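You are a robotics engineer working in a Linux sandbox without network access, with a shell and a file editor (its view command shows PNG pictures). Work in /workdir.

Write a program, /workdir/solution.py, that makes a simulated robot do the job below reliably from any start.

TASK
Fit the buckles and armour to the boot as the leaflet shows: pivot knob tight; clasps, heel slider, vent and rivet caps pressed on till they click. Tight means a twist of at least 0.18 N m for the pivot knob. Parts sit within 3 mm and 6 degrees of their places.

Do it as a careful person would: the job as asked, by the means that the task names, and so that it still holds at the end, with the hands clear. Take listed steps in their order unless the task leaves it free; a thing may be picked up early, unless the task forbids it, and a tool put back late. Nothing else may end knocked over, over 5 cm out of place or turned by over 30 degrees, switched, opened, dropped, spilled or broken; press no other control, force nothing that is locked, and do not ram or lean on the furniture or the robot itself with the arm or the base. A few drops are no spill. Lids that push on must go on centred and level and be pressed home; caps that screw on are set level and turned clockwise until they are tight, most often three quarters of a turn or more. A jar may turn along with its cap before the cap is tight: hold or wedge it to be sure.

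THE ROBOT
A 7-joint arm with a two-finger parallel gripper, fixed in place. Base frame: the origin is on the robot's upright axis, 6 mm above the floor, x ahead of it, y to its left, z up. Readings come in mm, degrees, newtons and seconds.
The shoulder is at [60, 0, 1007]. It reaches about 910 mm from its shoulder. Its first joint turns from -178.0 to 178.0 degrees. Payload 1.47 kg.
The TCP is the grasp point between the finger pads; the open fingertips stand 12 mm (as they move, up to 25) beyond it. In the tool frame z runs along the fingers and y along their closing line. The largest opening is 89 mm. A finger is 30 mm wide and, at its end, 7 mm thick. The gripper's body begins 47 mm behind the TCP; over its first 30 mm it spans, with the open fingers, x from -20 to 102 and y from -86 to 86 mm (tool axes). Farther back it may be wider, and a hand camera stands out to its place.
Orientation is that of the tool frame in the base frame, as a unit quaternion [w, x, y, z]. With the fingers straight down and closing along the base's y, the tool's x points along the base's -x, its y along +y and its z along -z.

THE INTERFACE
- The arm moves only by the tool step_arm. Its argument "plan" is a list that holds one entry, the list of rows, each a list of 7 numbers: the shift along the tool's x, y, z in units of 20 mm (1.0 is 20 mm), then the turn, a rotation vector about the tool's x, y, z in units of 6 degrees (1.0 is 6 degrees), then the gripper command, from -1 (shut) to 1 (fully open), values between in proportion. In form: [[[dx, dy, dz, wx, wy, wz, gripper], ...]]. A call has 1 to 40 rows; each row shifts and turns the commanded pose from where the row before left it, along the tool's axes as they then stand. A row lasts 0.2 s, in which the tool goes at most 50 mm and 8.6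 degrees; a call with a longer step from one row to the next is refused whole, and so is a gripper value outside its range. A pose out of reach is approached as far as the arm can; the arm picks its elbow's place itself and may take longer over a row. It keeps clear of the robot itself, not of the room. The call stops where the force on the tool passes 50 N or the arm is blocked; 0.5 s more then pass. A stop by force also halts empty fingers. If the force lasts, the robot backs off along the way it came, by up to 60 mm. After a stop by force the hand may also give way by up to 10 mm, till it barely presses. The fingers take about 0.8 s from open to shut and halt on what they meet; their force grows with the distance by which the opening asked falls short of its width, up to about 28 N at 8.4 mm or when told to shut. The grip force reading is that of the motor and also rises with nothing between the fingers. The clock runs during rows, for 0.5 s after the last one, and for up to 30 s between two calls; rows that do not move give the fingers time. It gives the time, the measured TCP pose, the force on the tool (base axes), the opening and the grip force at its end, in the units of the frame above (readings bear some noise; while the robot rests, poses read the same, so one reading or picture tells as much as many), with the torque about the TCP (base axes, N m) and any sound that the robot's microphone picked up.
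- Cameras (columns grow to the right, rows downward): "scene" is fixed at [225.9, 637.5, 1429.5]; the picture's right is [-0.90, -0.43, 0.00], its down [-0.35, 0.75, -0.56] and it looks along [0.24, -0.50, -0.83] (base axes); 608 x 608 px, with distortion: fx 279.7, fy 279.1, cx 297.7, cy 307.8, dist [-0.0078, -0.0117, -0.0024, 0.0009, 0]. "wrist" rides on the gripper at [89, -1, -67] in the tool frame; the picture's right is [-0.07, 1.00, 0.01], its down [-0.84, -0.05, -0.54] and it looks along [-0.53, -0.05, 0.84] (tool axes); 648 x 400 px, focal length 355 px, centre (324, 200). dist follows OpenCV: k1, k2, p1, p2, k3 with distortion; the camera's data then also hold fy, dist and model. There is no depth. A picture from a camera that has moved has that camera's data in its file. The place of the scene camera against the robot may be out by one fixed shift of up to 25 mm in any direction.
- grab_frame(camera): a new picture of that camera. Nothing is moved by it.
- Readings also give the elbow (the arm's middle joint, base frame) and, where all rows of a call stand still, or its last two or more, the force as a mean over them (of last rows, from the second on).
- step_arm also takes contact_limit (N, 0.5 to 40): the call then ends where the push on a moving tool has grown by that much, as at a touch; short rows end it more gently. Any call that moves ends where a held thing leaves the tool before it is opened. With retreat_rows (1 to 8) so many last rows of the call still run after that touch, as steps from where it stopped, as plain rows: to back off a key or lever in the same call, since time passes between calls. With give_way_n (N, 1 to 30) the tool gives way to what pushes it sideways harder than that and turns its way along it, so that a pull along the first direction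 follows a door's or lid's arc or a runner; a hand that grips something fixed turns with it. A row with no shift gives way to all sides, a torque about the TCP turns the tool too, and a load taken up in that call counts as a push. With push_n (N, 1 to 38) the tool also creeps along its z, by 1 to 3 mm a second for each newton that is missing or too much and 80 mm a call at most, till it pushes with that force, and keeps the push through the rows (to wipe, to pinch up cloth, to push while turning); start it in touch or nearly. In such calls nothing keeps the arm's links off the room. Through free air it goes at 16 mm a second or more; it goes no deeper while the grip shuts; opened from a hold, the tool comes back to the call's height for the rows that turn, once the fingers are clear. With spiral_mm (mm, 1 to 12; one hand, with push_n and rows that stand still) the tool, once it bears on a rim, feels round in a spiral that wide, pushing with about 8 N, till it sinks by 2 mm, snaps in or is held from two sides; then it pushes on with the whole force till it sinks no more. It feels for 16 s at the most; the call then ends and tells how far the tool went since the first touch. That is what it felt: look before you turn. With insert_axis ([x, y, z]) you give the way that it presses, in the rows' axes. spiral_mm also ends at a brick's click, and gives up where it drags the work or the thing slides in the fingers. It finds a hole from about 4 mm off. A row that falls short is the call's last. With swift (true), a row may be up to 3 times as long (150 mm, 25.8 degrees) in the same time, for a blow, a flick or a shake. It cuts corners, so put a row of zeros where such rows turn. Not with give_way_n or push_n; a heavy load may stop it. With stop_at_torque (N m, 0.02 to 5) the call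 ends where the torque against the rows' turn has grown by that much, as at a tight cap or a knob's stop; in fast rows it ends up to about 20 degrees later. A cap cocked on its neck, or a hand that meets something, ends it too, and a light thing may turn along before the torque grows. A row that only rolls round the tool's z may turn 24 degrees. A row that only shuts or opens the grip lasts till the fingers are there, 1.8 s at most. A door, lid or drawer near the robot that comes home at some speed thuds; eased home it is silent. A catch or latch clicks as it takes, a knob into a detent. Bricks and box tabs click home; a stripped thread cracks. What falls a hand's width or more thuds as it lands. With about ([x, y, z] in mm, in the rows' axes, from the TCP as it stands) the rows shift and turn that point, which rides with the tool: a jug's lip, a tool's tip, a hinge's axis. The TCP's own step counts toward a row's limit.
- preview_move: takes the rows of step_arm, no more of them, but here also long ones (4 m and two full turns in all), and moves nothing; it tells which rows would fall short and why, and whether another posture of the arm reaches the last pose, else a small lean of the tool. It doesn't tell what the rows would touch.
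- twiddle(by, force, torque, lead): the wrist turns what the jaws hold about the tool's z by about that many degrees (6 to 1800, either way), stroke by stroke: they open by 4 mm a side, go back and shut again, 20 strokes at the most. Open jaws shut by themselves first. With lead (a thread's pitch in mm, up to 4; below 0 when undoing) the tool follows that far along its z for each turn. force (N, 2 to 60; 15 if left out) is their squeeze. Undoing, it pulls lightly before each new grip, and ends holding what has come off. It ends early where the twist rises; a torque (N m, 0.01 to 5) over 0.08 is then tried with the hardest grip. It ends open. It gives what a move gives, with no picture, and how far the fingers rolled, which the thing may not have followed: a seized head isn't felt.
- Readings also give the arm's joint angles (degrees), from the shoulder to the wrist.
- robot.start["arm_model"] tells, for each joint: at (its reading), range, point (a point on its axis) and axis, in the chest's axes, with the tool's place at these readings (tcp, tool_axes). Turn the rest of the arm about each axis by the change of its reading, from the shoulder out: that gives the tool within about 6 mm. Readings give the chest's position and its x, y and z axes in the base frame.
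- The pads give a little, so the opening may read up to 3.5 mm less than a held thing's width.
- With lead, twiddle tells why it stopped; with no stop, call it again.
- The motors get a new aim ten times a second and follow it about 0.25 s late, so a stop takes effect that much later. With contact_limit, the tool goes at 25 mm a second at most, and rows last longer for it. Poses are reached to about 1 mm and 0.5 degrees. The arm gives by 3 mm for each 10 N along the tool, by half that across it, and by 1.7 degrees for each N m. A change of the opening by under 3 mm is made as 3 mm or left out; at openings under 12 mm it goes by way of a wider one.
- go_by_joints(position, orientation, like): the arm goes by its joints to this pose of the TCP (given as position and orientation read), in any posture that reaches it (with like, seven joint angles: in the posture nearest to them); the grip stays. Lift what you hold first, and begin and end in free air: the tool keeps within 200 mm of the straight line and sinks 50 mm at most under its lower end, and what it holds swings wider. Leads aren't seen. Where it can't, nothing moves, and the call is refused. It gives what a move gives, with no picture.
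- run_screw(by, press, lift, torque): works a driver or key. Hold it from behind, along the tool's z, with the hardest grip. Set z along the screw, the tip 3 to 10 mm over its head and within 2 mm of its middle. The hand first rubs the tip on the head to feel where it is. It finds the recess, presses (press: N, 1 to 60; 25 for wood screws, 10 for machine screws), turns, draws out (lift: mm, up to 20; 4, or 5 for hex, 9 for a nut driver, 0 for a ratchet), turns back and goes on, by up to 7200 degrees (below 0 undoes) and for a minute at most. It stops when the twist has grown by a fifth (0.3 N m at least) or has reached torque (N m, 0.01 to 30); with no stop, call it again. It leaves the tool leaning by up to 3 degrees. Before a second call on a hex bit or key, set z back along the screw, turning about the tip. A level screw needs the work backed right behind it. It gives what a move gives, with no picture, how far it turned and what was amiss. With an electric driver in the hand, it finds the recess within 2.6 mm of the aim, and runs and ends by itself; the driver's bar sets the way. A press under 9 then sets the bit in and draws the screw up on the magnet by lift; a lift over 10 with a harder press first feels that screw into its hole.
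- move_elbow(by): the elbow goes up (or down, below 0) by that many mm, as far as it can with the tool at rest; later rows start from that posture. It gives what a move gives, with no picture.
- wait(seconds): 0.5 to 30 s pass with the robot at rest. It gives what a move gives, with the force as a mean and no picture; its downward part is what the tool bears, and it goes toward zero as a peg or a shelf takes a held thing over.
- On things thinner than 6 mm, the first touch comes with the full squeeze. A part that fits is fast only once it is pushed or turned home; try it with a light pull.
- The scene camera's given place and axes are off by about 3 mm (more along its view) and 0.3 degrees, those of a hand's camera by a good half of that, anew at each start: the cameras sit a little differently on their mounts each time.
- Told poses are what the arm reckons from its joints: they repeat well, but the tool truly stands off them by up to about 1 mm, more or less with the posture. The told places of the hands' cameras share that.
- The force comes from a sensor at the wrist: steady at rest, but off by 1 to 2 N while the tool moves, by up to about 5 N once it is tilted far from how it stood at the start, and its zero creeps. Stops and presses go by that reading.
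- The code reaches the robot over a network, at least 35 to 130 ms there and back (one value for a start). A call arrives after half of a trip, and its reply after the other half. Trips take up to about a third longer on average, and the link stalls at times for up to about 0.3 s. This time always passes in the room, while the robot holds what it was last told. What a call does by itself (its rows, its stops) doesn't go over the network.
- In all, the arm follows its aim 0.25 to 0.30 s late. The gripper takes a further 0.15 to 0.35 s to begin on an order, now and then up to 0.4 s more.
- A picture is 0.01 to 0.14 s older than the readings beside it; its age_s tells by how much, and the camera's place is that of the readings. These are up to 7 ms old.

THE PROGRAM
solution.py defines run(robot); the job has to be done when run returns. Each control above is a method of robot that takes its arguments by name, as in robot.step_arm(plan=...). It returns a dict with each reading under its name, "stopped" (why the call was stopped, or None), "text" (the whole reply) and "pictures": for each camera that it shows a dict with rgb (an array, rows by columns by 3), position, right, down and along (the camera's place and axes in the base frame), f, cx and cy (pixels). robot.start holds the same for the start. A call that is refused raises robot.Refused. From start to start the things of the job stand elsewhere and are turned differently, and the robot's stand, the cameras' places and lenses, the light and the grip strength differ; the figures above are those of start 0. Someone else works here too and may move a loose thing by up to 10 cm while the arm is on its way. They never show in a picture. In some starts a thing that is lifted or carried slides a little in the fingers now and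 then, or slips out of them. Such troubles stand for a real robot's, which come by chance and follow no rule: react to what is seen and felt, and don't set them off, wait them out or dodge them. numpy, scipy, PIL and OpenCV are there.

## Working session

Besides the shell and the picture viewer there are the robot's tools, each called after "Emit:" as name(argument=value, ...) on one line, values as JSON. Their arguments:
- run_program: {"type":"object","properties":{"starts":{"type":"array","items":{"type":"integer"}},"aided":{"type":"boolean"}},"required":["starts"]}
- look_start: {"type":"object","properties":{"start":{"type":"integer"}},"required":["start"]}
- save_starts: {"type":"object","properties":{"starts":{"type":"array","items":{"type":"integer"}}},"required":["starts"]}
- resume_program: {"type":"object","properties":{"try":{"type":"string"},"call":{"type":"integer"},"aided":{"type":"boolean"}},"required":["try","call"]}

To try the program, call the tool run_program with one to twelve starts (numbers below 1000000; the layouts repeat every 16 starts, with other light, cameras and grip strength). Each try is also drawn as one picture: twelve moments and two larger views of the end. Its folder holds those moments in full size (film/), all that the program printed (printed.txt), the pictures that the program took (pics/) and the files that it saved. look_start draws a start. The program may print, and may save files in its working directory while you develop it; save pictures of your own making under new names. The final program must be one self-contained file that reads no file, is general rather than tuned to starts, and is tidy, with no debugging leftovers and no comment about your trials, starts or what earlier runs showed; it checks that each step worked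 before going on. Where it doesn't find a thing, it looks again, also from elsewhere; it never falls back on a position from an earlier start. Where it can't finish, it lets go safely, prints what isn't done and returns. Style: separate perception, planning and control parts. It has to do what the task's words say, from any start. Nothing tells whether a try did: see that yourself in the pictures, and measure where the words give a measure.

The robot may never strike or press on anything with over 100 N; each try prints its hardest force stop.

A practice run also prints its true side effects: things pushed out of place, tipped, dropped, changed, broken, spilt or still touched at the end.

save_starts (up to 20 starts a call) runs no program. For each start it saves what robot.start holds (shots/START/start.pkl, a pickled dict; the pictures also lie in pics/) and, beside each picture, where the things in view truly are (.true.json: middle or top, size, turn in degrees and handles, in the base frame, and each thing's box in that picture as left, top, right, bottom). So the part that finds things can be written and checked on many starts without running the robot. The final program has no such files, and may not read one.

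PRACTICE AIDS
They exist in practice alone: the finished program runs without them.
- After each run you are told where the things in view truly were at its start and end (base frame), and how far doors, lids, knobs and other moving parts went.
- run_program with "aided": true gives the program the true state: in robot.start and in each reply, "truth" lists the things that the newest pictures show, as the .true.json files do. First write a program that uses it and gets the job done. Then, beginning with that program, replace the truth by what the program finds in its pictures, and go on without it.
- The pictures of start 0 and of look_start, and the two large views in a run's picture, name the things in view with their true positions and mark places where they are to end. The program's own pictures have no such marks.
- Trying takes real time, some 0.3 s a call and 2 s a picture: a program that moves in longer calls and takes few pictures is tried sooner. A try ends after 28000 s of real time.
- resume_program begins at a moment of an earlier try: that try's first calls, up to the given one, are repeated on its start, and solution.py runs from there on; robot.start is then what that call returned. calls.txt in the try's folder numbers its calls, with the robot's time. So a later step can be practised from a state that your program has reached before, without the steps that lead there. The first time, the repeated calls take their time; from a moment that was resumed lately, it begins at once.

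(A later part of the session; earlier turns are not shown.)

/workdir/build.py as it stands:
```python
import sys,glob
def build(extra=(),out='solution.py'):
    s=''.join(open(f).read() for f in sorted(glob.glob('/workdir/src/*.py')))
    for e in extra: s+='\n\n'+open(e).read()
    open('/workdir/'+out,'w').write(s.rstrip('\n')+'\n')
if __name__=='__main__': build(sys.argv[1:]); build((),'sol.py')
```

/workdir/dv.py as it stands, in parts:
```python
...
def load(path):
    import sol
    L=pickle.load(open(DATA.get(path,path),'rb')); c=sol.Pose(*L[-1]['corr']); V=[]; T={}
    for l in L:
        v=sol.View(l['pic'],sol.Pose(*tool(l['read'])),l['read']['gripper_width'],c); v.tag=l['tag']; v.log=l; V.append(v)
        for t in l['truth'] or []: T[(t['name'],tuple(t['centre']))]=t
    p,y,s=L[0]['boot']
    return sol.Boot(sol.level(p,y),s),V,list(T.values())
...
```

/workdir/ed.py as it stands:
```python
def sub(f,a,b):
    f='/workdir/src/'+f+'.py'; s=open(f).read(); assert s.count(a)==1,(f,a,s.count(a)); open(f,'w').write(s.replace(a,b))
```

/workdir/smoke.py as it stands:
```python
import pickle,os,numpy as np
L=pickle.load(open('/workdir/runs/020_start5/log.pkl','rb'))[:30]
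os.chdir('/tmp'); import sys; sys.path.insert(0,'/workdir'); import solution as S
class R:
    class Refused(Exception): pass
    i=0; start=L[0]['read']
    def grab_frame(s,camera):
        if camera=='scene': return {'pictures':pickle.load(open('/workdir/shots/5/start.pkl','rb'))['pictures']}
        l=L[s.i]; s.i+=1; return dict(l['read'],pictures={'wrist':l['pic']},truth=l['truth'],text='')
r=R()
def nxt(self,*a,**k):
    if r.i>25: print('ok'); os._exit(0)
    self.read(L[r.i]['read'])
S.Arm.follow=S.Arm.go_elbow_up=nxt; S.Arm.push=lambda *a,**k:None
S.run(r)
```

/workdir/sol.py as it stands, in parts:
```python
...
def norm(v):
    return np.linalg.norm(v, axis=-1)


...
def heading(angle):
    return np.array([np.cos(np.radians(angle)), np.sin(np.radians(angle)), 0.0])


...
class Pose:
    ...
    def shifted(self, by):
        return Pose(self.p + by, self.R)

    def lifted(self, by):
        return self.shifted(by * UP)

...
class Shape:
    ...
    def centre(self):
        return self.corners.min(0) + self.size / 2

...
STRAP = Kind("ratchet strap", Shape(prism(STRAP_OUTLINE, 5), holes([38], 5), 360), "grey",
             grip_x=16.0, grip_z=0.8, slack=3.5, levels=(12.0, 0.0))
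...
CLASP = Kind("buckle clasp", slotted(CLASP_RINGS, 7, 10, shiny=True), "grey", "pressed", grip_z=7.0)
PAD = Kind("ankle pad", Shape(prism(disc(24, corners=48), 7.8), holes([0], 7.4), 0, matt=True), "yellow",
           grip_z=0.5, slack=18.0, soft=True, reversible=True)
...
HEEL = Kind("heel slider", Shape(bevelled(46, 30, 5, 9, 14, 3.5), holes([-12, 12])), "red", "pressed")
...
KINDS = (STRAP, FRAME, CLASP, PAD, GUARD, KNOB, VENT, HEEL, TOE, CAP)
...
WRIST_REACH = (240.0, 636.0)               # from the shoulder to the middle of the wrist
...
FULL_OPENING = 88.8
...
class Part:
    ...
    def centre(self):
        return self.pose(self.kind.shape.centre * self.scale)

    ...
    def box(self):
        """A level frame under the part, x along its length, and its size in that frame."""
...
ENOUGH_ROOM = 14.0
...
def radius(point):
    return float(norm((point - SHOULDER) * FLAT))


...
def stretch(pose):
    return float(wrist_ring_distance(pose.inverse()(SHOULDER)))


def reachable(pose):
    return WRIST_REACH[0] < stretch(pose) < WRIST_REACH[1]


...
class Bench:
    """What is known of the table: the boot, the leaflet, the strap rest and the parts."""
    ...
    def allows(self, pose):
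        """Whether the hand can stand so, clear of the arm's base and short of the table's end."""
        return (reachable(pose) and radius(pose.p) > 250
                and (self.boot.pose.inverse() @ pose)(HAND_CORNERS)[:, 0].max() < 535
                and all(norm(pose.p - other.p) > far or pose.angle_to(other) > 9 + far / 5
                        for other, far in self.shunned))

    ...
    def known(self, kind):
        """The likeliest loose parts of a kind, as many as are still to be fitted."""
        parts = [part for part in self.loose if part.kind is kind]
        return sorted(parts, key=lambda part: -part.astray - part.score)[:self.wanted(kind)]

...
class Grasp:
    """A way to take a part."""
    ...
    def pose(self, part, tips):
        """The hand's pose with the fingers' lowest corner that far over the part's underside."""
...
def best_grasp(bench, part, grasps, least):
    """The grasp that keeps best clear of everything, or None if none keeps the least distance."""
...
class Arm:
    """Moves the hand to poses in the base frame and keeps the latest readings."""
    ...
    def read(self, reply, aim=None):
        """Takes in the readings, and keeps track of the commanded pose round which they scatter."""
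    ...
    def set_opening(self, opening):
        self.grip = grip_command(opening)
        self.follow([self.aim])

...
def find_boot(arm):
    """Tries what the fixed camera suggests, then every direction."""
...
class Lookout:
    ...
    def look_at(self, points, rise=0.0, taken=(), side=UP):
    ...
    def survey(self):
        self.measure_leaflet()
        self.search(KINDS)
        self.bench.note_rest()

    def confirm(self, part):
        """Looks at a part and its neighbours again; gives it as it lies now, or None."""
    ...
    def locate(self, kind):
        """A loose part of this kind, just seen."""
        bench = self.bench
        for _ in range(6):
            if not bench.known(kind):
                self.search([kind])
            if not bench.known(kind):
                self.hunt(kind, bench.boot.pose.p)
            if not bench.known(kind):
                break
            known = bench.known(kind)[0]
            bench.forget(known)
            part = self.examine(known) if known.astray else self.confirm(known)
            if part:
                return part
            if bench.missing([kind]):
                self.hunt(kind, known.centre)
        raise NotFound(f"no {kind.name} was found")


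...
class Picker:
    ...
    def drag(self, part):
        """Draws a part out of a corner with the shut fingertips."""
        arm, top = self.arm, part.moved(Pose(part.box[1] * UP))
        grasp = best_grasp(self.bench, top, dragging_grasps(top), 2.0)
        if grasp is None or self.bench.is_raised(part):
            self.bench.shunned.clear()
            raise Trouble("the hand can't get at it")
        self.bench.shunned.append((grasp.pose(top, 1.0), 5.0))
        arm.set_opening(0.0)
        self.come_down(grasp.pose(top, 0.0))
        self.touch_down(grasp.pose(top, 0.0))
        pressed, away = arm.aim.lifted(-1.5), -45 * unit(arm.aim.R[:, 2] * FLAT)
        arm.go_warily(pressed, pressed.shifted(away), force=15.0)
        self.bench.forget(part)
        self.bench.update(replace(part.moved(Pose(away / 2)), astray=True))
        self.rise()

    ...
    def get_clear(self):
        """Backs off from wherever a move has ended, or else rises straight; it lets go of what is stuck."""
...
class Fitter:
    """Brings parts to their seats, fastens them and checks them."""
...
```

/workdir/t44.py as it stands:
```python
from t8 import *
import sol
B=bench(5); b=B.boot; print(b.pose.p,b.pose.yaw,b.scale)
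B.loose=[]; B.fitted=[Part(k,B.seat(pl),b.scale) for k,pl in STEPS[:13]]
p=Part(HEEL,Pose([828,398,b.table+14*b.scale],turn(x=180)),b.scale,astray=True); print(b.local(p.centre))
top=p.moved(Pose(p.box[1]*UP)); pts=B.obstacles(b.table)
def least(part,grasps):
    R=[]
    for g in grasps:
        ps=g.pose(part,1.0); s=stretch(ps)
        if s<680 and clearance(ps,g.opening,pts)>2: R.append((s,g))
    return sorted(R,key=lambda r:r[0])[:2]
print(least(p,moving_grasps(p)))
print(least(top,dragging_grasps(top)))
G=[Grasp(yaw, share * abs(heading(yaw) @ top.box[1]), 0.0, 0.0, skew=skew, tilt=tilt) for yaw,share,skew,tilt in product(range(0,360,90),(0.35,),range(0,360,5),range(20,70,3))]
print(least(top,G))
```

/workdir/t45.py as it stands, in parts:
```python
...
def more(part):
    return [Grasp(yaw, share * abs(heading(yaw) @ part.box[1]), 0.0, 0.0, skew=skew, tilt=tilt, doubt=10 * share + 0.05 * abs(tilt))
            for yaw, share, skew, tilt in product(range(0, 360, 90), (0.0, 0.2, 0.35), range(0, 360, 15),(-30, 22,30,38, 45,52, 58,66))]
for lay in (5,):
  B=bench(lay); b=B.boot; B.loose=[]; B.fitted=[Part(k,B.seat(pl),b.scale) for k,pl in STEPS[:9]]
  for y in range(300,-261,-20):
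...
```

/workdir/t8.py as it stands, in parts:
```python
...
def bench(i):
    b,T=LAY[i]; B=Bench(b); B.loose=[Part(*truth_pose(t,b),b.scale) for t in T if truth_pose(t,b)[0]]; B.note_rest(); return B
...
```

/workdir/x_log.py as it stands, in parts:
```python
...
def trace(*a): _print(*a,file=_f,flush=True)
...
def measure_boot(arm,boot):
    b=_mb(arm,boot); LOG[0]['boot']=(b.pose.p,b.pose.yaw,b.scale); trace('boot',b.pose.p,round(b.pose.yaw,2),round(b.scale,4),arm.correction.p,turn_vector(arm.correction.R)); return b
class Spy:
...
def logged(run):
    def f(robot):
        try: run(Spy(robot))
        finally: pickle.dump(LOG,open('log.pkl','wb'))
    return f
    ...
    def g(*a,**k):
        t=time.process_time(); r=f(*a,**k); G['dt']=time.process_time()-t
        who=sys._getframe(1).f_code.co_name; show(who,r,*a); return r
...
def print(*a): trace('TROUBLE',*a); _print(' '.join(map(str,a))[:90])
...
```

```bash
cd /workdir && python3 - <<'E'
from ed import sub
sub('b_shapes','''WRIST_REACH = (240.0, 636.0)               # from the shoulder to the middle of the wrist
''','''WRIST_REACH = (240.0, 636.0)               # from the shoulder to the middle of the wrist, with ease
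FULL_STRETCH = 643.0                       # the same at the utmost
''')
sub('d_plan','''def reachable(pose):
    return WRIST_REACH[0] < stretch(pose) < WRIST_REACH[1]
''','''def reachable(pose, utmost=False):
    return WRIST_REACH[0] < stretch(pose) < (FULL_STRETCH if utmost else WRIST_REACH[1])
''')
sub('d_plan','    def allows(self, pose):','    def allows(self, pose, utmost=False):')
sub('d_plan','return (reachable(pose) and radius(pose.p) > 250','return (reachable(pose, utmost) and radius(pose.p) > 250')
sub('d_plan','def best_grasp(bench, part, grasps, least):','def best_grasp(bench, part, grasps, least, utmost=False):')
sub('d_plan','if ease + ENOUGH_ROOM < best_merit or not bench.allows(pose):','if ease + ENOUGH_ROOM < best_merit or not bench.allows(pose, utmost):')
sub('d_plan','''(0.0, 0.2, 0.35), range(0, 360, 30),
                                                  (-30, 30, 45, 58))]''','''(0.0, 0.2, 0.35), range(0, 360, 15),
                                                  (-30, 22, 30, 38, 45, 52, 58, 66))]''')
sub('e3_job','''        grasp = best_grasp(self.bench, top, dragging_grasps(top), 2.0)
''','''        grasps = dragging_grasps(top)
        grasp = best_grasp(self.bench, top, grasps, 2.0) or best_grasp(self.bench, top, grasps, 2.0, utmost=True)
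''')
E
cat > xg.py <<'E'
def run(robot):
    arm = Arm(robot)
    fitter = Fitter(arm, Bench(measure_boot(arm, find_boot(arm)))); bench=fitter.bench; picker=fitter.picker
    fitter.lookout.survey()
    global dragging_grasps
    dg=dragging_grasps
    parts=sorted([p for k in KINDS for p in bench.known(k) if k not in (STRAP,PAD)],key=lambda p:-radius(p.centre))
    for p in parts[:4]+bench.known(HEEL)+bench.known(CLASP)[:1]:
        p=fitter.lookout.confirm(p)
        if not p: continue
        def dragging_grasps(t):
            far=[g for g in dg(t) if 639<stretch(g.pose(t,1))<643 and g.along>0.3*abs(heading(g.yaw)@t.box[1])]
            return far if best_grasp(bench,t,far,2.0,utmost=True) else dg(t)
        trace('=====',p.kind.name)
        try: picker.drag(p)
        except Trouble as t: print(t); picker.get_clear()
        arm.set_opening(FULL_OPENING); fitter.lookout.look_at(p.centre[None])
        t=min([t for t in TRUTH['now'] if t['name']==p.kind.name],key=lambda t:norm(t['centre']-p.centre),default=None)
        print(p.kind.name,'r',int(radius(p.centre)),t and ('moved',int(norm(t['centre']-p.centre)),'r',int(radius(np.array(t['centre']))),t['tilt']))
run=logged(run)
E
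python3 build.py x_log.py xg.py && python3 -c "import solution"
```

```text
(no output)
```

Emit:
run_program(starts=[117,115], aided=true)

```text
start 117: the program ran to its end; ended at 271 s after 128 calls; force stops 0; side effects: none; picture: runs/035_start117/film.png
truly, at the start (base frame, mm): ratchet strap middle [58.0, 617.0, 765.0], turned -29.0 degrees; buckle frame middle [260.0, 710.0, 755.0], turned -52.0 degrees; ratchet strap middle [101.0, 593.0, 765.0], turned -29.0 degrees; buckle frame middle [245.0, 487.0, 755.0], turned -85.0 degrees; ratchet strap middle [144.0, 570.0, 765.0], turned -29.0 degrees; buckle frame middle [752.0, 156.0, 755.0], turned 131.0 degrees; ankle pad middle [640.0, 74.0, 754.0], turned -18.0 degrees; ankle guard middle [577.0, 176.0, 754.0], turned -9.0 degrees; toe slider middle [759.0, 49.0, 755.0], turned -40.0 degrees; buckle clasp middle [323.0, 426.0, 758.0], turned -39.0 degrees; buckle clasp middle [358.0, 365.0, 758.0], turned -48.0 degrees; buckle clasp middle [437.0, 326.0, 758.0], turned -42.0 degrees; pivot knob middle [591.0, -2.0, 757.0], turned -30.0 degrees; heel slider middle [670.0, 206.0, 757.0], turned -16.0 degrees; air vent middle [653.0, 3.0, 756.0], turned 144.0 degrees; rivet cap middle [880.0, 220.0, 756.0], turned -17.0 degrees
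truly, at the end (base frame, mm): ratchet strap middle [58.0, 617.0, 765.0], turned -29.0 degrees; buckle frame middle [225.0, 747.0, 755.0], turned -52.0 degrees; ratchet strap middle [101.0, 593.0, 765.0], turned -29.0 degrees; buckle frame middle [245.0, 487.0, 755.0], turned -85.0 degrees; ratchet strap middle [144.0, 570.0, 765.0], turned -29.0 degrees; buckle frame middle [754.0, 150.0, 755.0], turned 131.0 degrees; ankle pad middle [640.0, 74.0, 754.0], turned -18.0 degrees; ankle guard middle [577.0, 176.0, 754.0], turned -9.0 degrees; toe slider middle [764.0, 3.0, 755.0], turned -40.0 degrees; buckle clasp middle [323.0, 426.0, 758.0], turned -39.0 degrees; buckle clasp middle [358.0, 365.0, 758.0], turned -48.0 degrees; buckle clasp middle [431.0, 325.0, 758.0], turned -38.0 degrees; pivot knob middle [591.0, -2.0, 757.0], turned -30.0 degrees; heel slider middle [681.0, 196.0, 757.0], turned -16.0 degrees; air vent middle [653.0, 3.0, 756.0], turned 144.0 degrees; rivet cap middle [828.0, 206.0, 756.0], turned -18.0 degrees
rivet cap r 848 ('moved', 53, 'r', 795, 0)
buckle frame r 738 ('moved', 50, 'r', 765, 0)
buckle frame r 709 ('moved', 5, 'r', 710, 0)
toe slider r 700 ('moved', 46, 'r', 704, 0)
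the arm fell short
heel slider r 643 ('moved', 14, 'r', 651, 0)
buckle clasp r 498 ('moved', 5, 'r', 493, 0)

start 115: the program ran to its end; ended at 281 s after 139 calls; force stops 0; side effects: none; picture: runs/035_start115/film.png
truly, at the start (base frame, mm): ratchet strap middle [76.0, 552.0, 763.0], turned -34.0 degrees; buckle frame middle [112.0, 637.0, 753.0], turned -87.0 degrees; ratchet strap middle [115.0, 525.0, 763.0], turned -34.0 degrees; buckle frame middle [224.0, 619.0, 753.0], turned -46.0 degrees; ratchet strap middle [155.0, 499.0, 763.0], turned -34.0 degrees; buckle frame middle [267.0, 553.0, 753.0], turned -40.0 degrees; ankle pad middle [576.0, 94.0, 752.0], turned -71.0 degrees; ankle guard middle [674.0, 124.0, 752.0], turned 7.0 degrees; toe slider middle [765.0, 45.0, 753.0], turned -40.0 degrees; buckle clasp middle [268.0, 422.0, 756.0], turned -36.0 degrees; buckle clasp middle [359.0, 397.0, 756.0], turned -56.0 degrees; buckle clasp middle [319.0, 254.0, 756.0], turned -26.0 degrees; pivot knob middle [679.0, 27.0, 755.0], turned -37.0 degrees; heel slider middle [696.0, 222.0, 755.0], turned -46.0 degrees; air vent middle [834.0, 201.0, 754.0], turned -28.0 degrees; rivet cap middle [851.0, 118.0, 754.0], turned -65.0 degrees
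truly, at the end (base frame, mm): ratchet strap middle [76.0, 552.0, 763.0], turned -34.0 degrees; buckle frame middle [112.0, 637.0, 753.0], turned -87.0 degrees; ratchet strap middle [115.0, 525.0, 763.0], turned -34.0 degrees; buckle frame middle [224.0, 619.0, 753.0], turned -46.0 degrees; ratchet strap middle [155.0, 499.0, 763.0], turned -34.0 degrees; buckle frame middle [267.0, 553.0, 753.0], turned -40.0 degrees; ankle pad middle [576.0, 94.0, 752.0], turned -71.0 degrees; ankle guard middle [674.0, 124.0, 752.0], turned 7.0 degrees; toe slider middle [760.0, 90.0, 753.0], turned -40.0 degrees; buckle clasp middle [270.0, 405.0, 756.0], turned -36.0 degrees; buckle clasp middle [359.0, 397.0, 756.0], turned -56.0 degrees; buckle clasp middle [319.0, 254.0, 756.0], turned -26.0 degrees; pivot knob middle [679.0, 27.0, 755.0], turned -37.0 degrees; heel slider middle [710.0, 197.0, 755.0], turned -46.0 degrees; air vent middle [835.0, 201.0, 754.0], turned -28.0 degrees; strap rest middle [116.0, 525.0, 754.0], turned -34.0 degrees
air vent r 799 ('moved', 1, 'r', 800, 0)
rivet cap r 799 ('moved', 1, 'r', 798, 0)
toe slider r 706 ('moved', 45, 'r', 705, 0)
the arm fell short
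heel slider r 672 ('moved', 19, 'r', 677, 0)
the arm fell short
heel slider r 676 ('moved', 10, 'r', 679, 0)
buckle clasp r 470 ('moved', 16, 'r', 456, 0)
```

```bash
cd /workdir; for r in 117 115; do grep -E '=====|move drag|feel/|contact_limit.: 15|TROUBLE' runs/035_start$r/trace.txt | cut -c1-190; done
```

```text
===== rivet cap
move dragging_grasps [t cap 0.91 t0 [320, 142, 17] T d10.4 t0] y0+15 t38 l0 a5 w0 c30 0s
move drag [t cap 0.91 t0 [320, 142, 17] T d10.4 t0] None 0s
move drag [t cap 0.91 t0 [320, 142, 17] T d10.4 t0] y0+15 t38 l0 a5 w0 c30 0s
#54 feel/follow 14 {'contact_limit': 3.0} [882.6, 220.2, 793.1] F [-0.5, -0.1, -0.2] w 0.0 22.9 [14, 78, 2, 38, -3, 26, 2] 
#55 feel/follow 8 {'contact_limit': 3.0} [882.1, 217.7, 788.6] F [0.1, 0.3, 2.0] w 0.0 22.5 [14, 77, 2, 40, -3, 25, 1] 
#56 go/follow 6 {'contact_limit': 15.0} [838.5, 206.4, 787.8] F [1.2, 0.4, 3.3] w 0.0 22.0 [13, 62, 2, 69, -4, 11, 2] 
TROUBLE rivet cap r 848 ('moved', 53, 'r', 795, 0)
===== buckle frame
move dragging_grasps [frame 0.92 t0 [-444, 65, 17] T d10.9 t0] y90+15 t22 l0 a8 w0 c30 0s
move drag [frame 0.92 t0 [-444, 65, 17] T d10.9 t0] None 0s
move drag [frame 0.92 t0 [-444, 65, 17] T d10.9 t0] y90+15 t22 l0 a8 w0 c30 0s
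#68 feel/follow 14 {'contact_limit': 3.0} [252.9, 718.7, 792.2] F [0.3, -0.2, 0.9] w 0.0 22.2 [61, 70, 22, 42, 1, 64, -76] 
#69 feel/follow 7 {'contact_limit': 3.0} [254.0, 718.1, 786.0] F [0.1, -0.3, 0.4] w 0.0 22.2 [61, 71, 22, 41, 1, 64, -76] 
#70 go/follow 6 {'contact_limit': 15.0} [289.3, 691.3, 784.5] F [0.0, -0.5, 0.2] w 0.0 23.0 [56, 66, 22, 51, 2, 61, -80] 
TROUBLE buckle frame r 738 ('moved', 50, 'r', 765, 0)
===== buckle frame
move dragging_grasps [frame 0.93 t0 [275, 11, 17] T d10.9 t0] y270+150 t22 l0 a8 w0 c30 0s
move drag [frame 0.93 t0 [275, 11, 17] T d10.9 t0] None 0s
move drag [frame 0.93 t0 [275, 11, 17] T d10.9 t0] y270+150 t22 l0 a8 w0 c30 0s
#82 feel/follow 14 {'contact_limit': 3.0} [758.5, 150.0, 792.3] F [0.1, -0.3, 0.6] w 0.0 21.0 [-2, 71, 20, 38, 2, 74, -96] 
#83 feel/follow 7 {'contact_limit': 3.0} [758.8, 149.0, 788.5] F [-1.1, -0.8, 3.5] w 0.0 21.7 [-2, 72, 20, 38, 2, 74, -96] stopped in row 7: touch
#84 go/follow 6 {'contact_limit': 15.0} [766.7, 104.8, 786.4] F [-0.3, -0.3, 0.4] w 0.0 21.7 [-3, 78, 20, 26, 2, 80, -99] 
TROUBLE buckle frame r 709 ('moved', 5, 'r', 710, 0)
===== toe slider
move dragging_grasps [lider 0.93 t0 [351, -58, 17] T d10.9 t0] y270+135 t22 l0 a9 w0 c30 0s
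move drag [lider 0.93 t0 [351, -58, 17] T d10.9 t0] None 0s
move drag [lider 0.93 t0 [351, -58, 17] T d10.9 t0] y270+135 t22 l0 a9 w0 c30 0s
#95 feel/follow 14 {'contact_limit': 3.0} [766.2, 43.3, 792.8] F [-0.3, -0.6, 0.7] w 0.0 21.6 [-10, 70, 19, 41, 4, 74, -99] 
#96 feel/follow 8 {'contact_limit': 3.0} [766.5, 43.3, 788.7] F [-1.1, -0.2, 3.4] w 0.0 22.2 [-10, 70, 19, 41, 4, 74, -100] 
#97 go/follow 6 {'contact_limit': 15.0} [770.9, -2.6, 788.8] F [-0.6, -0.3, 5.0] w 0.0 21.2 [-11, 78, 19, 25, 4, 82, -102] 
TROUBLE toe slider r 700 ('moved', 46, 'r', 704, 0)
===== heel slider
move dragging_grasps [lider 0.68 t0 [183, -9, 21] T d13.5 t0] y0+240 t-30 l0 a16 w0 c30 0s
move drag [lider 0.68 t0 [183, -9, 21] T d13.5 t0] None 0s
move drag [lider 0.68 t0 [183, -9, 21] T d13.5 t0] y0+240 t-30 l0 a16 w0 c30 0s
#107 feel/follow 14 {'contact_limit': 3.0} [675.4, 221.9, 794.6] F [-0.3, -0.6, 0.5] w 0.0 23.0 [9, 68, 4, 41, 21, 88, 53] 
#108 feel/follow 7 {'contact_limit': 3.0} [675.3, 221.5, 792.1] F [-0.4, -0.3, 0.8] w 0.0 22.2 [9, 69, 4, 40, 21, 89, 54] stopped in row 7: touch
#109 go/follow 6 {'contact_limit': 15.0} [685.9, 210.0, 792.3] F [0.2, -0.6, 3.2] w 0.0 21.9 [9, 79, 5, 21, 20, 97, 56] out of reach, approached as far as the arm can: row 3 (row 3: the arm 
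TROUBLE the arm fell short
TROUBLE heel slider r 643 ('moved', 14, 'r', 651, 0)
===== buckle clasp
move dragging_grasps [clasp 0.62 t0 [-62, -83, 24] T d15.7 t0] None 0s
move drag [clasp 0.62 t0 [-62, -83, 24] T d15.7 t0] y180+135 t30 l0 a18 w0 c15 3s
#122 feel/follow 14 {'contact_limit': 3.0} [423.9, 314.0, 797.1] F [-0.6, 0.0, -0.2] w 0.0 21.5 [22, 14, 20, 137, -77, 23, 110] 
#123 feel/follow 7 {'contact_limit': 3.0} [423.1, 313.9, 794.2] F [-1.0, 0.0, 0.1] w 0.0 21.3 [22, 14, 20, 137, -78, 24, 110] stopped in row 6: touch
#124 go/follow 6 {'contact_limit': 15.0} [378.2, 311.7, 792.9] F [-0.6, 0.2, -0.3] w 0.0 21.9 [25, 10, 22, 142, -79, 24, 116] 
TROUBLE buckle clasp r 498 ('moved', 5, 'r', 493, 0)
===== air vent
move dragging_grasps [ vent 0.68 t0 [293, 117, 19] T d14.2 t0] y90+195 t22 l0 a8 w0 c30 0s
move drag [ vent 0.68 t0 [293, 117, 19] T d14.2 t0] None 0s
move drag [ vent 0.68 t0 [293, 117, 19] T d14.2 t0] y90+195 t22 l0 a8 w0 c30 0s
#69 feel/follow 14 {'contact_limit': 3.0} [827.2, 205.1, 794.7] F [1.6, 0.0, -0.2] w 0.0 21.3 [21, 71, -10, 40, -3, 50, 34] 
#70 feel/follow 8 {'contact_limit': 3.0} [827.4, 205.3, 788.7] F [1.3, -0.2, 2.5] w 0.0 21.3 [21, 72, -10, 40, -3, 49, 34] 
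#71 go/follow 6 {'contact_limit': 15.0} [783.2, 214.9, 786.3] F [1.3, 0.0, 0.6] w 0.0 22.0 [26, 58, -11, 66, -4, 38, 37] 
TROUBLE air vent r 799 ('moved', 1, 'r', 800, 0)
===== rivet cap
move dragging_grasps [t cap 0.88 t0 [365, 68, 17] T d11.7 t0] y90+285 t22 l0 a5 w0 c30 0s
move drag [t cap 0.88 t0 [365, 68, 17] T d11.7 t0] None 0s
move drag [t cap 0.88 t0 [365, 68, 17] T d11.7 t0] y90+285 t22 l0 a5 w0 c30 0s
#81 feel/follow 14 {'contact_limit': 3.0} [851.6, 122.5, 792.5] F [1.7, -0.5, 0.6] w 0.0 22.5 [8, 70, 1, 44, 2, 44, -8] 
#82 feel/follow 8 {'contact_limit': 3.0} [852.2, 122.8, 788.7] F [1.3, -0.2, 1.8] w 0.0 21.8 [8, 71, 1, 43, 2, 45, -8] stopped in row 8: touch
#83 go/follow 6 {'contact_limit': 15.0} [807.7, 110.8, 787.4] F [1.0, -0.5, 0.8] w 0.0 21.7 [7, 56, 2, 71, 3, 32, -9] 
TROUBLE rivet cap r 799 ('moved', 1, 'r', 798, 0)
===== toe slider
move dragging_grasps [lider 0.88 t0 [354, -48, 17] T d12.3 t0] y270+315 t22 l0 a9 w0 c30 0s
move drag [lider 0.88 t0 [354, -48, 17] T d12.3 t0] None 0s
move drag [lider 0.88 t0 [354, -48, 17] T d12.3 t0] y270+315 t22 l0 a9 w0 c30 0s
#94 feel/follow 14 {'contact_limit': 3.0} [772.4, 37.9, 792.7] F [0.4, 0.8, -0.5] w 0.0 23.2 [18, 69, -23, 43, -1, 71, 95] 
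#95 feel/follow 8 {'contact_limit': 3.0} [772.4, 38.4, 788.1] F [0.0, 0.3, 0.1] w 0.0 22.2 [18, 71, -23, 40, -1, 73, 95] stopped in row 8: touch
#96 go/follow 6 {'contact_limit': 15.0} [768.2, 83.9, 788.1] F [1.0, 0.5, 2.0] w 0.0 21.5 [20, 75, -22, 31, 0, 78, 98] 
TROUBLE toe slider r 706 ('moved', 45, 'r', 705, 0)
===== heel slider
move dragging_grasps [lider 0.61 t0 [175, 32, 21] T d14.7 t0] y0+255 t-30 l0 a15 w0 c26 0s
move drag [lider 0.61 t0 [175, 32, 21] T d14.7 t0] None 0s
move drag [lider 0.61 t0 [175, 32, 21] T d14.7 t0] y0+255 t-30 l0 a15 w0 c26 0s
#106 feel/follow 14 {'contact_limit': 3.0} [706.2, 233.5, 795.7] F [-0.9, -0.6, 0.8] w 0.0 21.2 [10, 70, 2, 39, 26, 82, 66] 
#107 feel/follow 8 {'contact_limit': 3.0} [706.3, 233.7, 790.8] F [-1.2, -0.8, 0.9] w 0.0 21.4 [10, 70, 2, 38, 26, 82, 65] stopped in row 8: touch
#108 go/follow 6 {'contact_limit': 15.0} [715.2, 216.0, 791.1] F [-1.5, 0.7, 3.7] w 0.0 22.4 [8, 78, 5, 24, 23, 89, 67] out of reach, approached as far as the arm can: row 4 (row 4: the arm 
TROUBLE the arm fell short
TROUBLE heel slider r 672 ('moved', 19, 'r', 677, 0)
===== heel slider
move dragging_grasps [lider 0.58 t0 [194, 27, 21] T d14.7 t0] y270+345 t-30 l0 a10 w0 c30 0s
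move drag [lider 0.58 t0 [194, 27, 21] T d14.7 t0] None 0s
move drag [lider 0.58 t0 [194, 27, 21] T d14.7 t0] y270+345 t-30 l0 a10 w0 c30 0s
#118 feel/follow 14 {'contact_limit': 3.0} [711.7, 198.7, 795.0] F [-1.2, -0.6, 0.7] w 0.0 22.6 [6, 69, 3, 40, 25, 83, 64] 
#119 feel/follow 7 {'contact_limit': 3.0} [711.7, 198.7, 791.1] F [-1.5, -0.4, 1.2] w 0.0 22.4 [6, 70, 3, 39, 25, 83, 63] stopped in row 7: touch
#120 go/follow 6 {'contact_limit': 15.0} [720.4, 180.3, 788.9] F [-1.3, -0.1, 0.6] w 0.0 22.9 [5, 79, 2, 22, 25, 91, 65] out of reach, approached as far as the arm can: row 4 (row 4: the arm
TROUBLE the arm fell short
TROUBLE heel slider r 676 ('moved', 10, 'r', 679, 0)
===== buckle clasp
move dragging_grasps [clasp 0.50 t0 [-279, -128, 24] T d16.6 t0] None 0s
move drag [clasp 0.50 t0 [-279, -128, 24] T d16.6 t0] y0+45 t22 l0 a0 w0 c18 0s
#132 feel/follow 14 {'contact_limit': 3.0} [269.3, 422.5, 796.3] F [-0.6, -0.4, 0.7] w 0.0 20.6 [47, 12, 17, 140, 43, 14, -77] 
#133 feel/follow 7 {'contact_limit': 3.0} [269.3, 422.3, 792.6] F [-0.8, -0.6, 0.9] w 0.0 20.3 [46, 13, 17, 140, 44, 13, -77] stopped in row 7: touch
#134 go/follow 6 {'contact_limit': 15.0} [275.5, 377.7, 791.5] F [-0.5, -0.6, 0.4] w 0.0 20.5 [41, 8, 19, 146, 51, 14, -88] 
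TROUBLE buckle clasp r 470 ('moved', 16, 'r', 456, 0)
```

```bash
cd /workdir && python3 - <<'E'
from ed import sub
sub('d_plan','''    return [Grasp(yaw, share * abs(heading(yaw) @ part.box[1]), 0.0, 0.0, skew=skew, tilt=tilt,
                  doubt=10 * share + 0.05 * abs(tilt))
            for yaw, share, skew, tilt in product(range(0, 360, 90), (0.0, 0.2, 0.35), range(0, 360, 15),
                                                  (-30, 22, 30, 38, 45, 52, 58, 66))]''','''    flat = np.maximum(part.box[1] - 15.0, 0.0)
    return [Grasp(yaw, share * abs(heading(yaw) @ flat), 0.0, 0.0, skew=skew, tilt=tilt,
                  doubt=10 * share + 0.05 * abs(tilt))
            for yaw, share, skew, tilt in product(range(0, 360, 90), (0.0, 0.25, 0.5), range(0, 360, 15),
                                                  (-30, 30, 38, 45, 52, 58, 66))]''')
sub('e3_job','arm.aim.lifted(-1.5), -45','arm.aim.lifted(-2.8), -45')
sub('e3_job','pressed.shifted(away), force=15.0)','pressed.shifted(away), force=20.0)')
sub('e2_look','f"no {kind.name} was found"','f"no {kind.name} was found within reach"')
s=open('xg.py').read()
s=s.replace("far=[g for g in dg(t) if 639<stretch(g.pose(t,1))<643 and g.along>0.3*abs(heading(g.yaw)@t.box[1])]","far=[g for g in dg(t) if g.doubt>5 and g.tilt==TILT.pop(0)*0+TILT[0] and 150<=g.skew<=210] if False else [g for g in dg(t) if g.doubt>6.4 and g.tilt==G['tilt'] and 135<=g.skew<=225]")
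s=s.replace("far=[g for g in dg(t) if g.doubt>5 and g.tilt==TILT.pop(0)*0+TILT[0] and 150<=g.skew<=210] if False else ","far=")
s=s.replace("        trace('=====',p.kind.name)","        trace('=====',p.kind.name); G['tilt']=(30,38,45,58,66)[G['n']%5]")
open('xg.py','w').write(s)
E
python3 build.py x_log.py xg.py && python3 -c "import solution" && cat >> t44.py <<'E'
import time; t=time.time(); print('->',best_grasp(B,top,dragging_grasps(top),2.0,utmost=True),time.time()-t)
E
python3 t44.py | tail -1
```

```text
-> Grasp(yaw=180, along=np.float64(16.178195645106108), width=0.0, spare=0.0, tips=1.0, skew=210, tilt=38, lean=0.0, doubt=6.9) 0.35976648330688477
```

Emit:
run_program(starts=[117,115], aided=true)

```text
start 117: the program ran to its end; ended at 273 s after 132 calls; force stops 0; side effects: none; picture: runs/036_start117/film.png
truly, at the start (base frame, mm): ratchet strap middle [58.0, 617.0, 765.0], turned -29.0 degrees; buckle frame middle [260.0, 710.0, 755.0], turned -52.0 degrees; ratchet strap middle [101.0, 593.0, 765.0], turned -29.0 degrees; buckle frame middle [245.0, 487.0, 755.0], turned -85.0 degrees; ratchet strap middle [144.0, 570.0, 765.0], turned -29.0 degrees; buckle frame middle [752.0, 156.0, 755.0], turned 131.0 degrees; ankle pad middle [640.0, 74.0, 754.0], turned -18.0 degrees; ankle guard middle [577.0, 176.0, 754.0], turned -9.0 degrees; toe slider middle [759.0, 49.0, 755.0], turned -40.0 degrees; buckle clasp middle [323.0, 426.0, 758.0], turned -39.0 degrees; buckle clasp middle [358.0, 365.0, 758.0], turned -48.0 degrees; buckle clasp middle [437.0, 326.0, 758.0], turned -42.0 degrees; pivot knob middle [591.0, -2.0, 757.0], turned -30.0 degrees; heel slider middle [670.0, 206.0, 757.0], turned -16.0 degrees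; air vent middle [653.0, 3.0, 756.0], turned 144.0 degrees; rivet cap middle [880.0, 220.0, 756.0], turned -17.0 degrees
truly, at the end (base frame, mm): ratchet strap middle [58.0, 617.0, 765.0], turned -29.0 degrees; buckle frame middle [206.0, 699.0, 755.0], turned -53.0 degrees; ratchet strap middle [101.0, 593.0, 765.0], turned -29.0 degrees; buckle frame middle [245.0, 487.0, 755.0], turned -85.0 degrees; ratchet strap middle [144.0, 570.0, 765.0], turned -29.0 degrees; buckle frame middle [731.0, 108.0, 755.0], turned 132.0 degrees; ankle pad middle [640.0, 74.0, 754.0], turned -18.0 degrees; ankle guard middle [577.0, 176.0, 754.0], turned -9.0 degrees; toe slider middle [727.0, 14.0, 755.0], turned -40.0 degrees; buckle clasp middle [323.0, 426.0, 758.0], turned -39.0 degrees; buckle clasp middle [358.0, 365.0, 758.0], turned -48.0 degrees; buckle clasp middle [396.0, 324.0, 758.0], turned -43.0 degrees; pivot knob middle [591.0, -2.0, 757.0], turned -30.0 degrees; heel slider middle [644.0, 166.0, 757.0], turned -16.0 degrees; air vent middle [653.0, 3.0, 756.0], turned 144.0 degrees; rivet cap middle [840.0, 197.0, 756.0], turned -17.0 degrees
rivet cap r 848 ('moved', 45, 'r', 804, 0)
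buckle frame r 738 ('moved', 55, 'r', 714, 0)
buckle frame r 709 ('moved', 52, 'r', 679, 0)
toe slider r 700 ('moved', 47, 'r', 667, 0)
heel slider r 643 ('moved', 47, 'r', 607, 0)
buckle clasp r 498 ('moved', 41, 'r', 466, 0)

start 115: the program ran to its end; ended at 255 s after 133 calls; force stops 0; side effects: none; picture: runs/036_start115/film.png
truly, at the start (base frame, mm): ratchet strap middle [76.0, 552.0, 763.0], turned -34.0 degrees; buckle frame middle [112.0, 637.0, 753.0], turned -87.0 degrees; ratchet strap middle [115.0, 525.0, 763.0], turned -34.0 degrees; buckle frame middle [224.0, 619.0, 753.0], turned -46.0 degrees; ratchet strap middle [155.0, 499.0, 763.0], turned -34.0 degrees; buckle frame middle [267.0, 553.0, 753.0], turned -40.0 degrees; ankle pad middle [576.0, 94.0, 752.0], turned -71.0 degrees; ankle guard middle [674.0, 124.0, 752.0], turned 7.0 degrees; toe slider middle [765.0, 45.0, 753.0], turned -40.0 degrees; buckle clasp middle [268.0, 422.0, 756.0], turned -36.0 degrees; buckle clasp middle [359.0, 397.0, 756.0], turned -56.0 degrees; buckle clasp middle [319.0, 254.0, 756.0], turned -26.0 degrees; pivot knob middle [679.0, 27.0, 755.0], turned -37.0 degrees; heel slider middle [696.0, 222.0, 755.0], turned -46.0 degrees; air vent middle [834.0, 201.0, 754.0], turned -28.0 degrees; rivet cap middle [851.0, 118.0, 754.0], turned -65.0 degrees
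truly, at the end (base frame, mm): ratchet strap middle [76.0, 552.0, 763.0], turned -34.0 degrees; buckle frame middle [112.0, 637.0, 753.0], turned -87.0 degrees; ratchet strap middle [115.0, 525.0, 763.0], turned -34.0 degrees; buckle frame middle [224.0, 619.0, 753.0], turned -46.0 degrees; ratchet strap middle [155.0, 499.0, 763.0], turned -34.0 degrees; buckle frame middle [267.0, 553.0, 753.0], turned -40.0 degrees; ankle pad middle [576.0, 94.0, 752.0], turned -71.0 degrees; ankle guard middle [674.0, 124.0, 752.0], turned 7.0 degrees; toe slider middle [743.0, 1.0, 753.0], turned -40.0 degrees; buckle clasp middle [268.0, 422.0, 756.0], turned -36.0 degrees; buckle clasp middle [361.0, 396.0, 756.0], turned -56.0 degrees; buckle clasp middle [319.0, 254.0, 756.0], turned -26.0 degrees; pivot knob middle [679.0, 27.0, 755.0], turned -37.0 degrees; heel slider middle [683.0, 182.0, 755.0], turned -46.0 degrees; air vent middle [812.0, 162.0, 754.0], turned -28.0 degrees; strap rest middle [116.0, 525.0, 754.0], turned -34.0 degrees
air vent r 800 ('moved', 45, 'r', 769, 0)
rivet cap r 800 ('moved', 47, 'r', 752, 0)
toe slider r 706 ('moved', 49, 'r', 683, 0)
heel slider r 673 ('moved', 42, 'r', 649, 0)
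buckle clasp r 498 ('moved', 3, 'r', 497, 0)
```

```bash
cd /workdir; python3 build.py && python3 -u smoke.py && awk 'length>120' solution.py | wc -l; cp -r src src_v36; python3 - <<'E'
import cv2,numpy as np,glob,json,os
T=[]
for d in sorted(glob.glob('runs/03[34]_*'))[:16]:
    fs=[f for f in sorted(glob.glob(d+'/pics/0[2-5]?_wrist.png'))]
    def up(f):
        j=json.load(open(f[:-3]+'json')); return j['along'][2] if 'along' in j else 0
    def white(f):
        im=cv2.imread(f,0)[:250]; return (cv2.Canny(im,60,120)>0).mean()
    f=max(fs,key=white); im=cv2.resize(cv2.imread(f)[:300],(400,185),interpolation=cv2.INTER_AREA); cv2.putText(im,d[-3:],(3,180),0,.5,(0,255,255),1); T.append(im)
cv2.imwrite('v/c.png',np.vstack([np.hstack(T[i:i+4]) for i in range(0,16,4)]))
E
```

```text
ratchet strap: it has shifted in the fingers
ok
0
```

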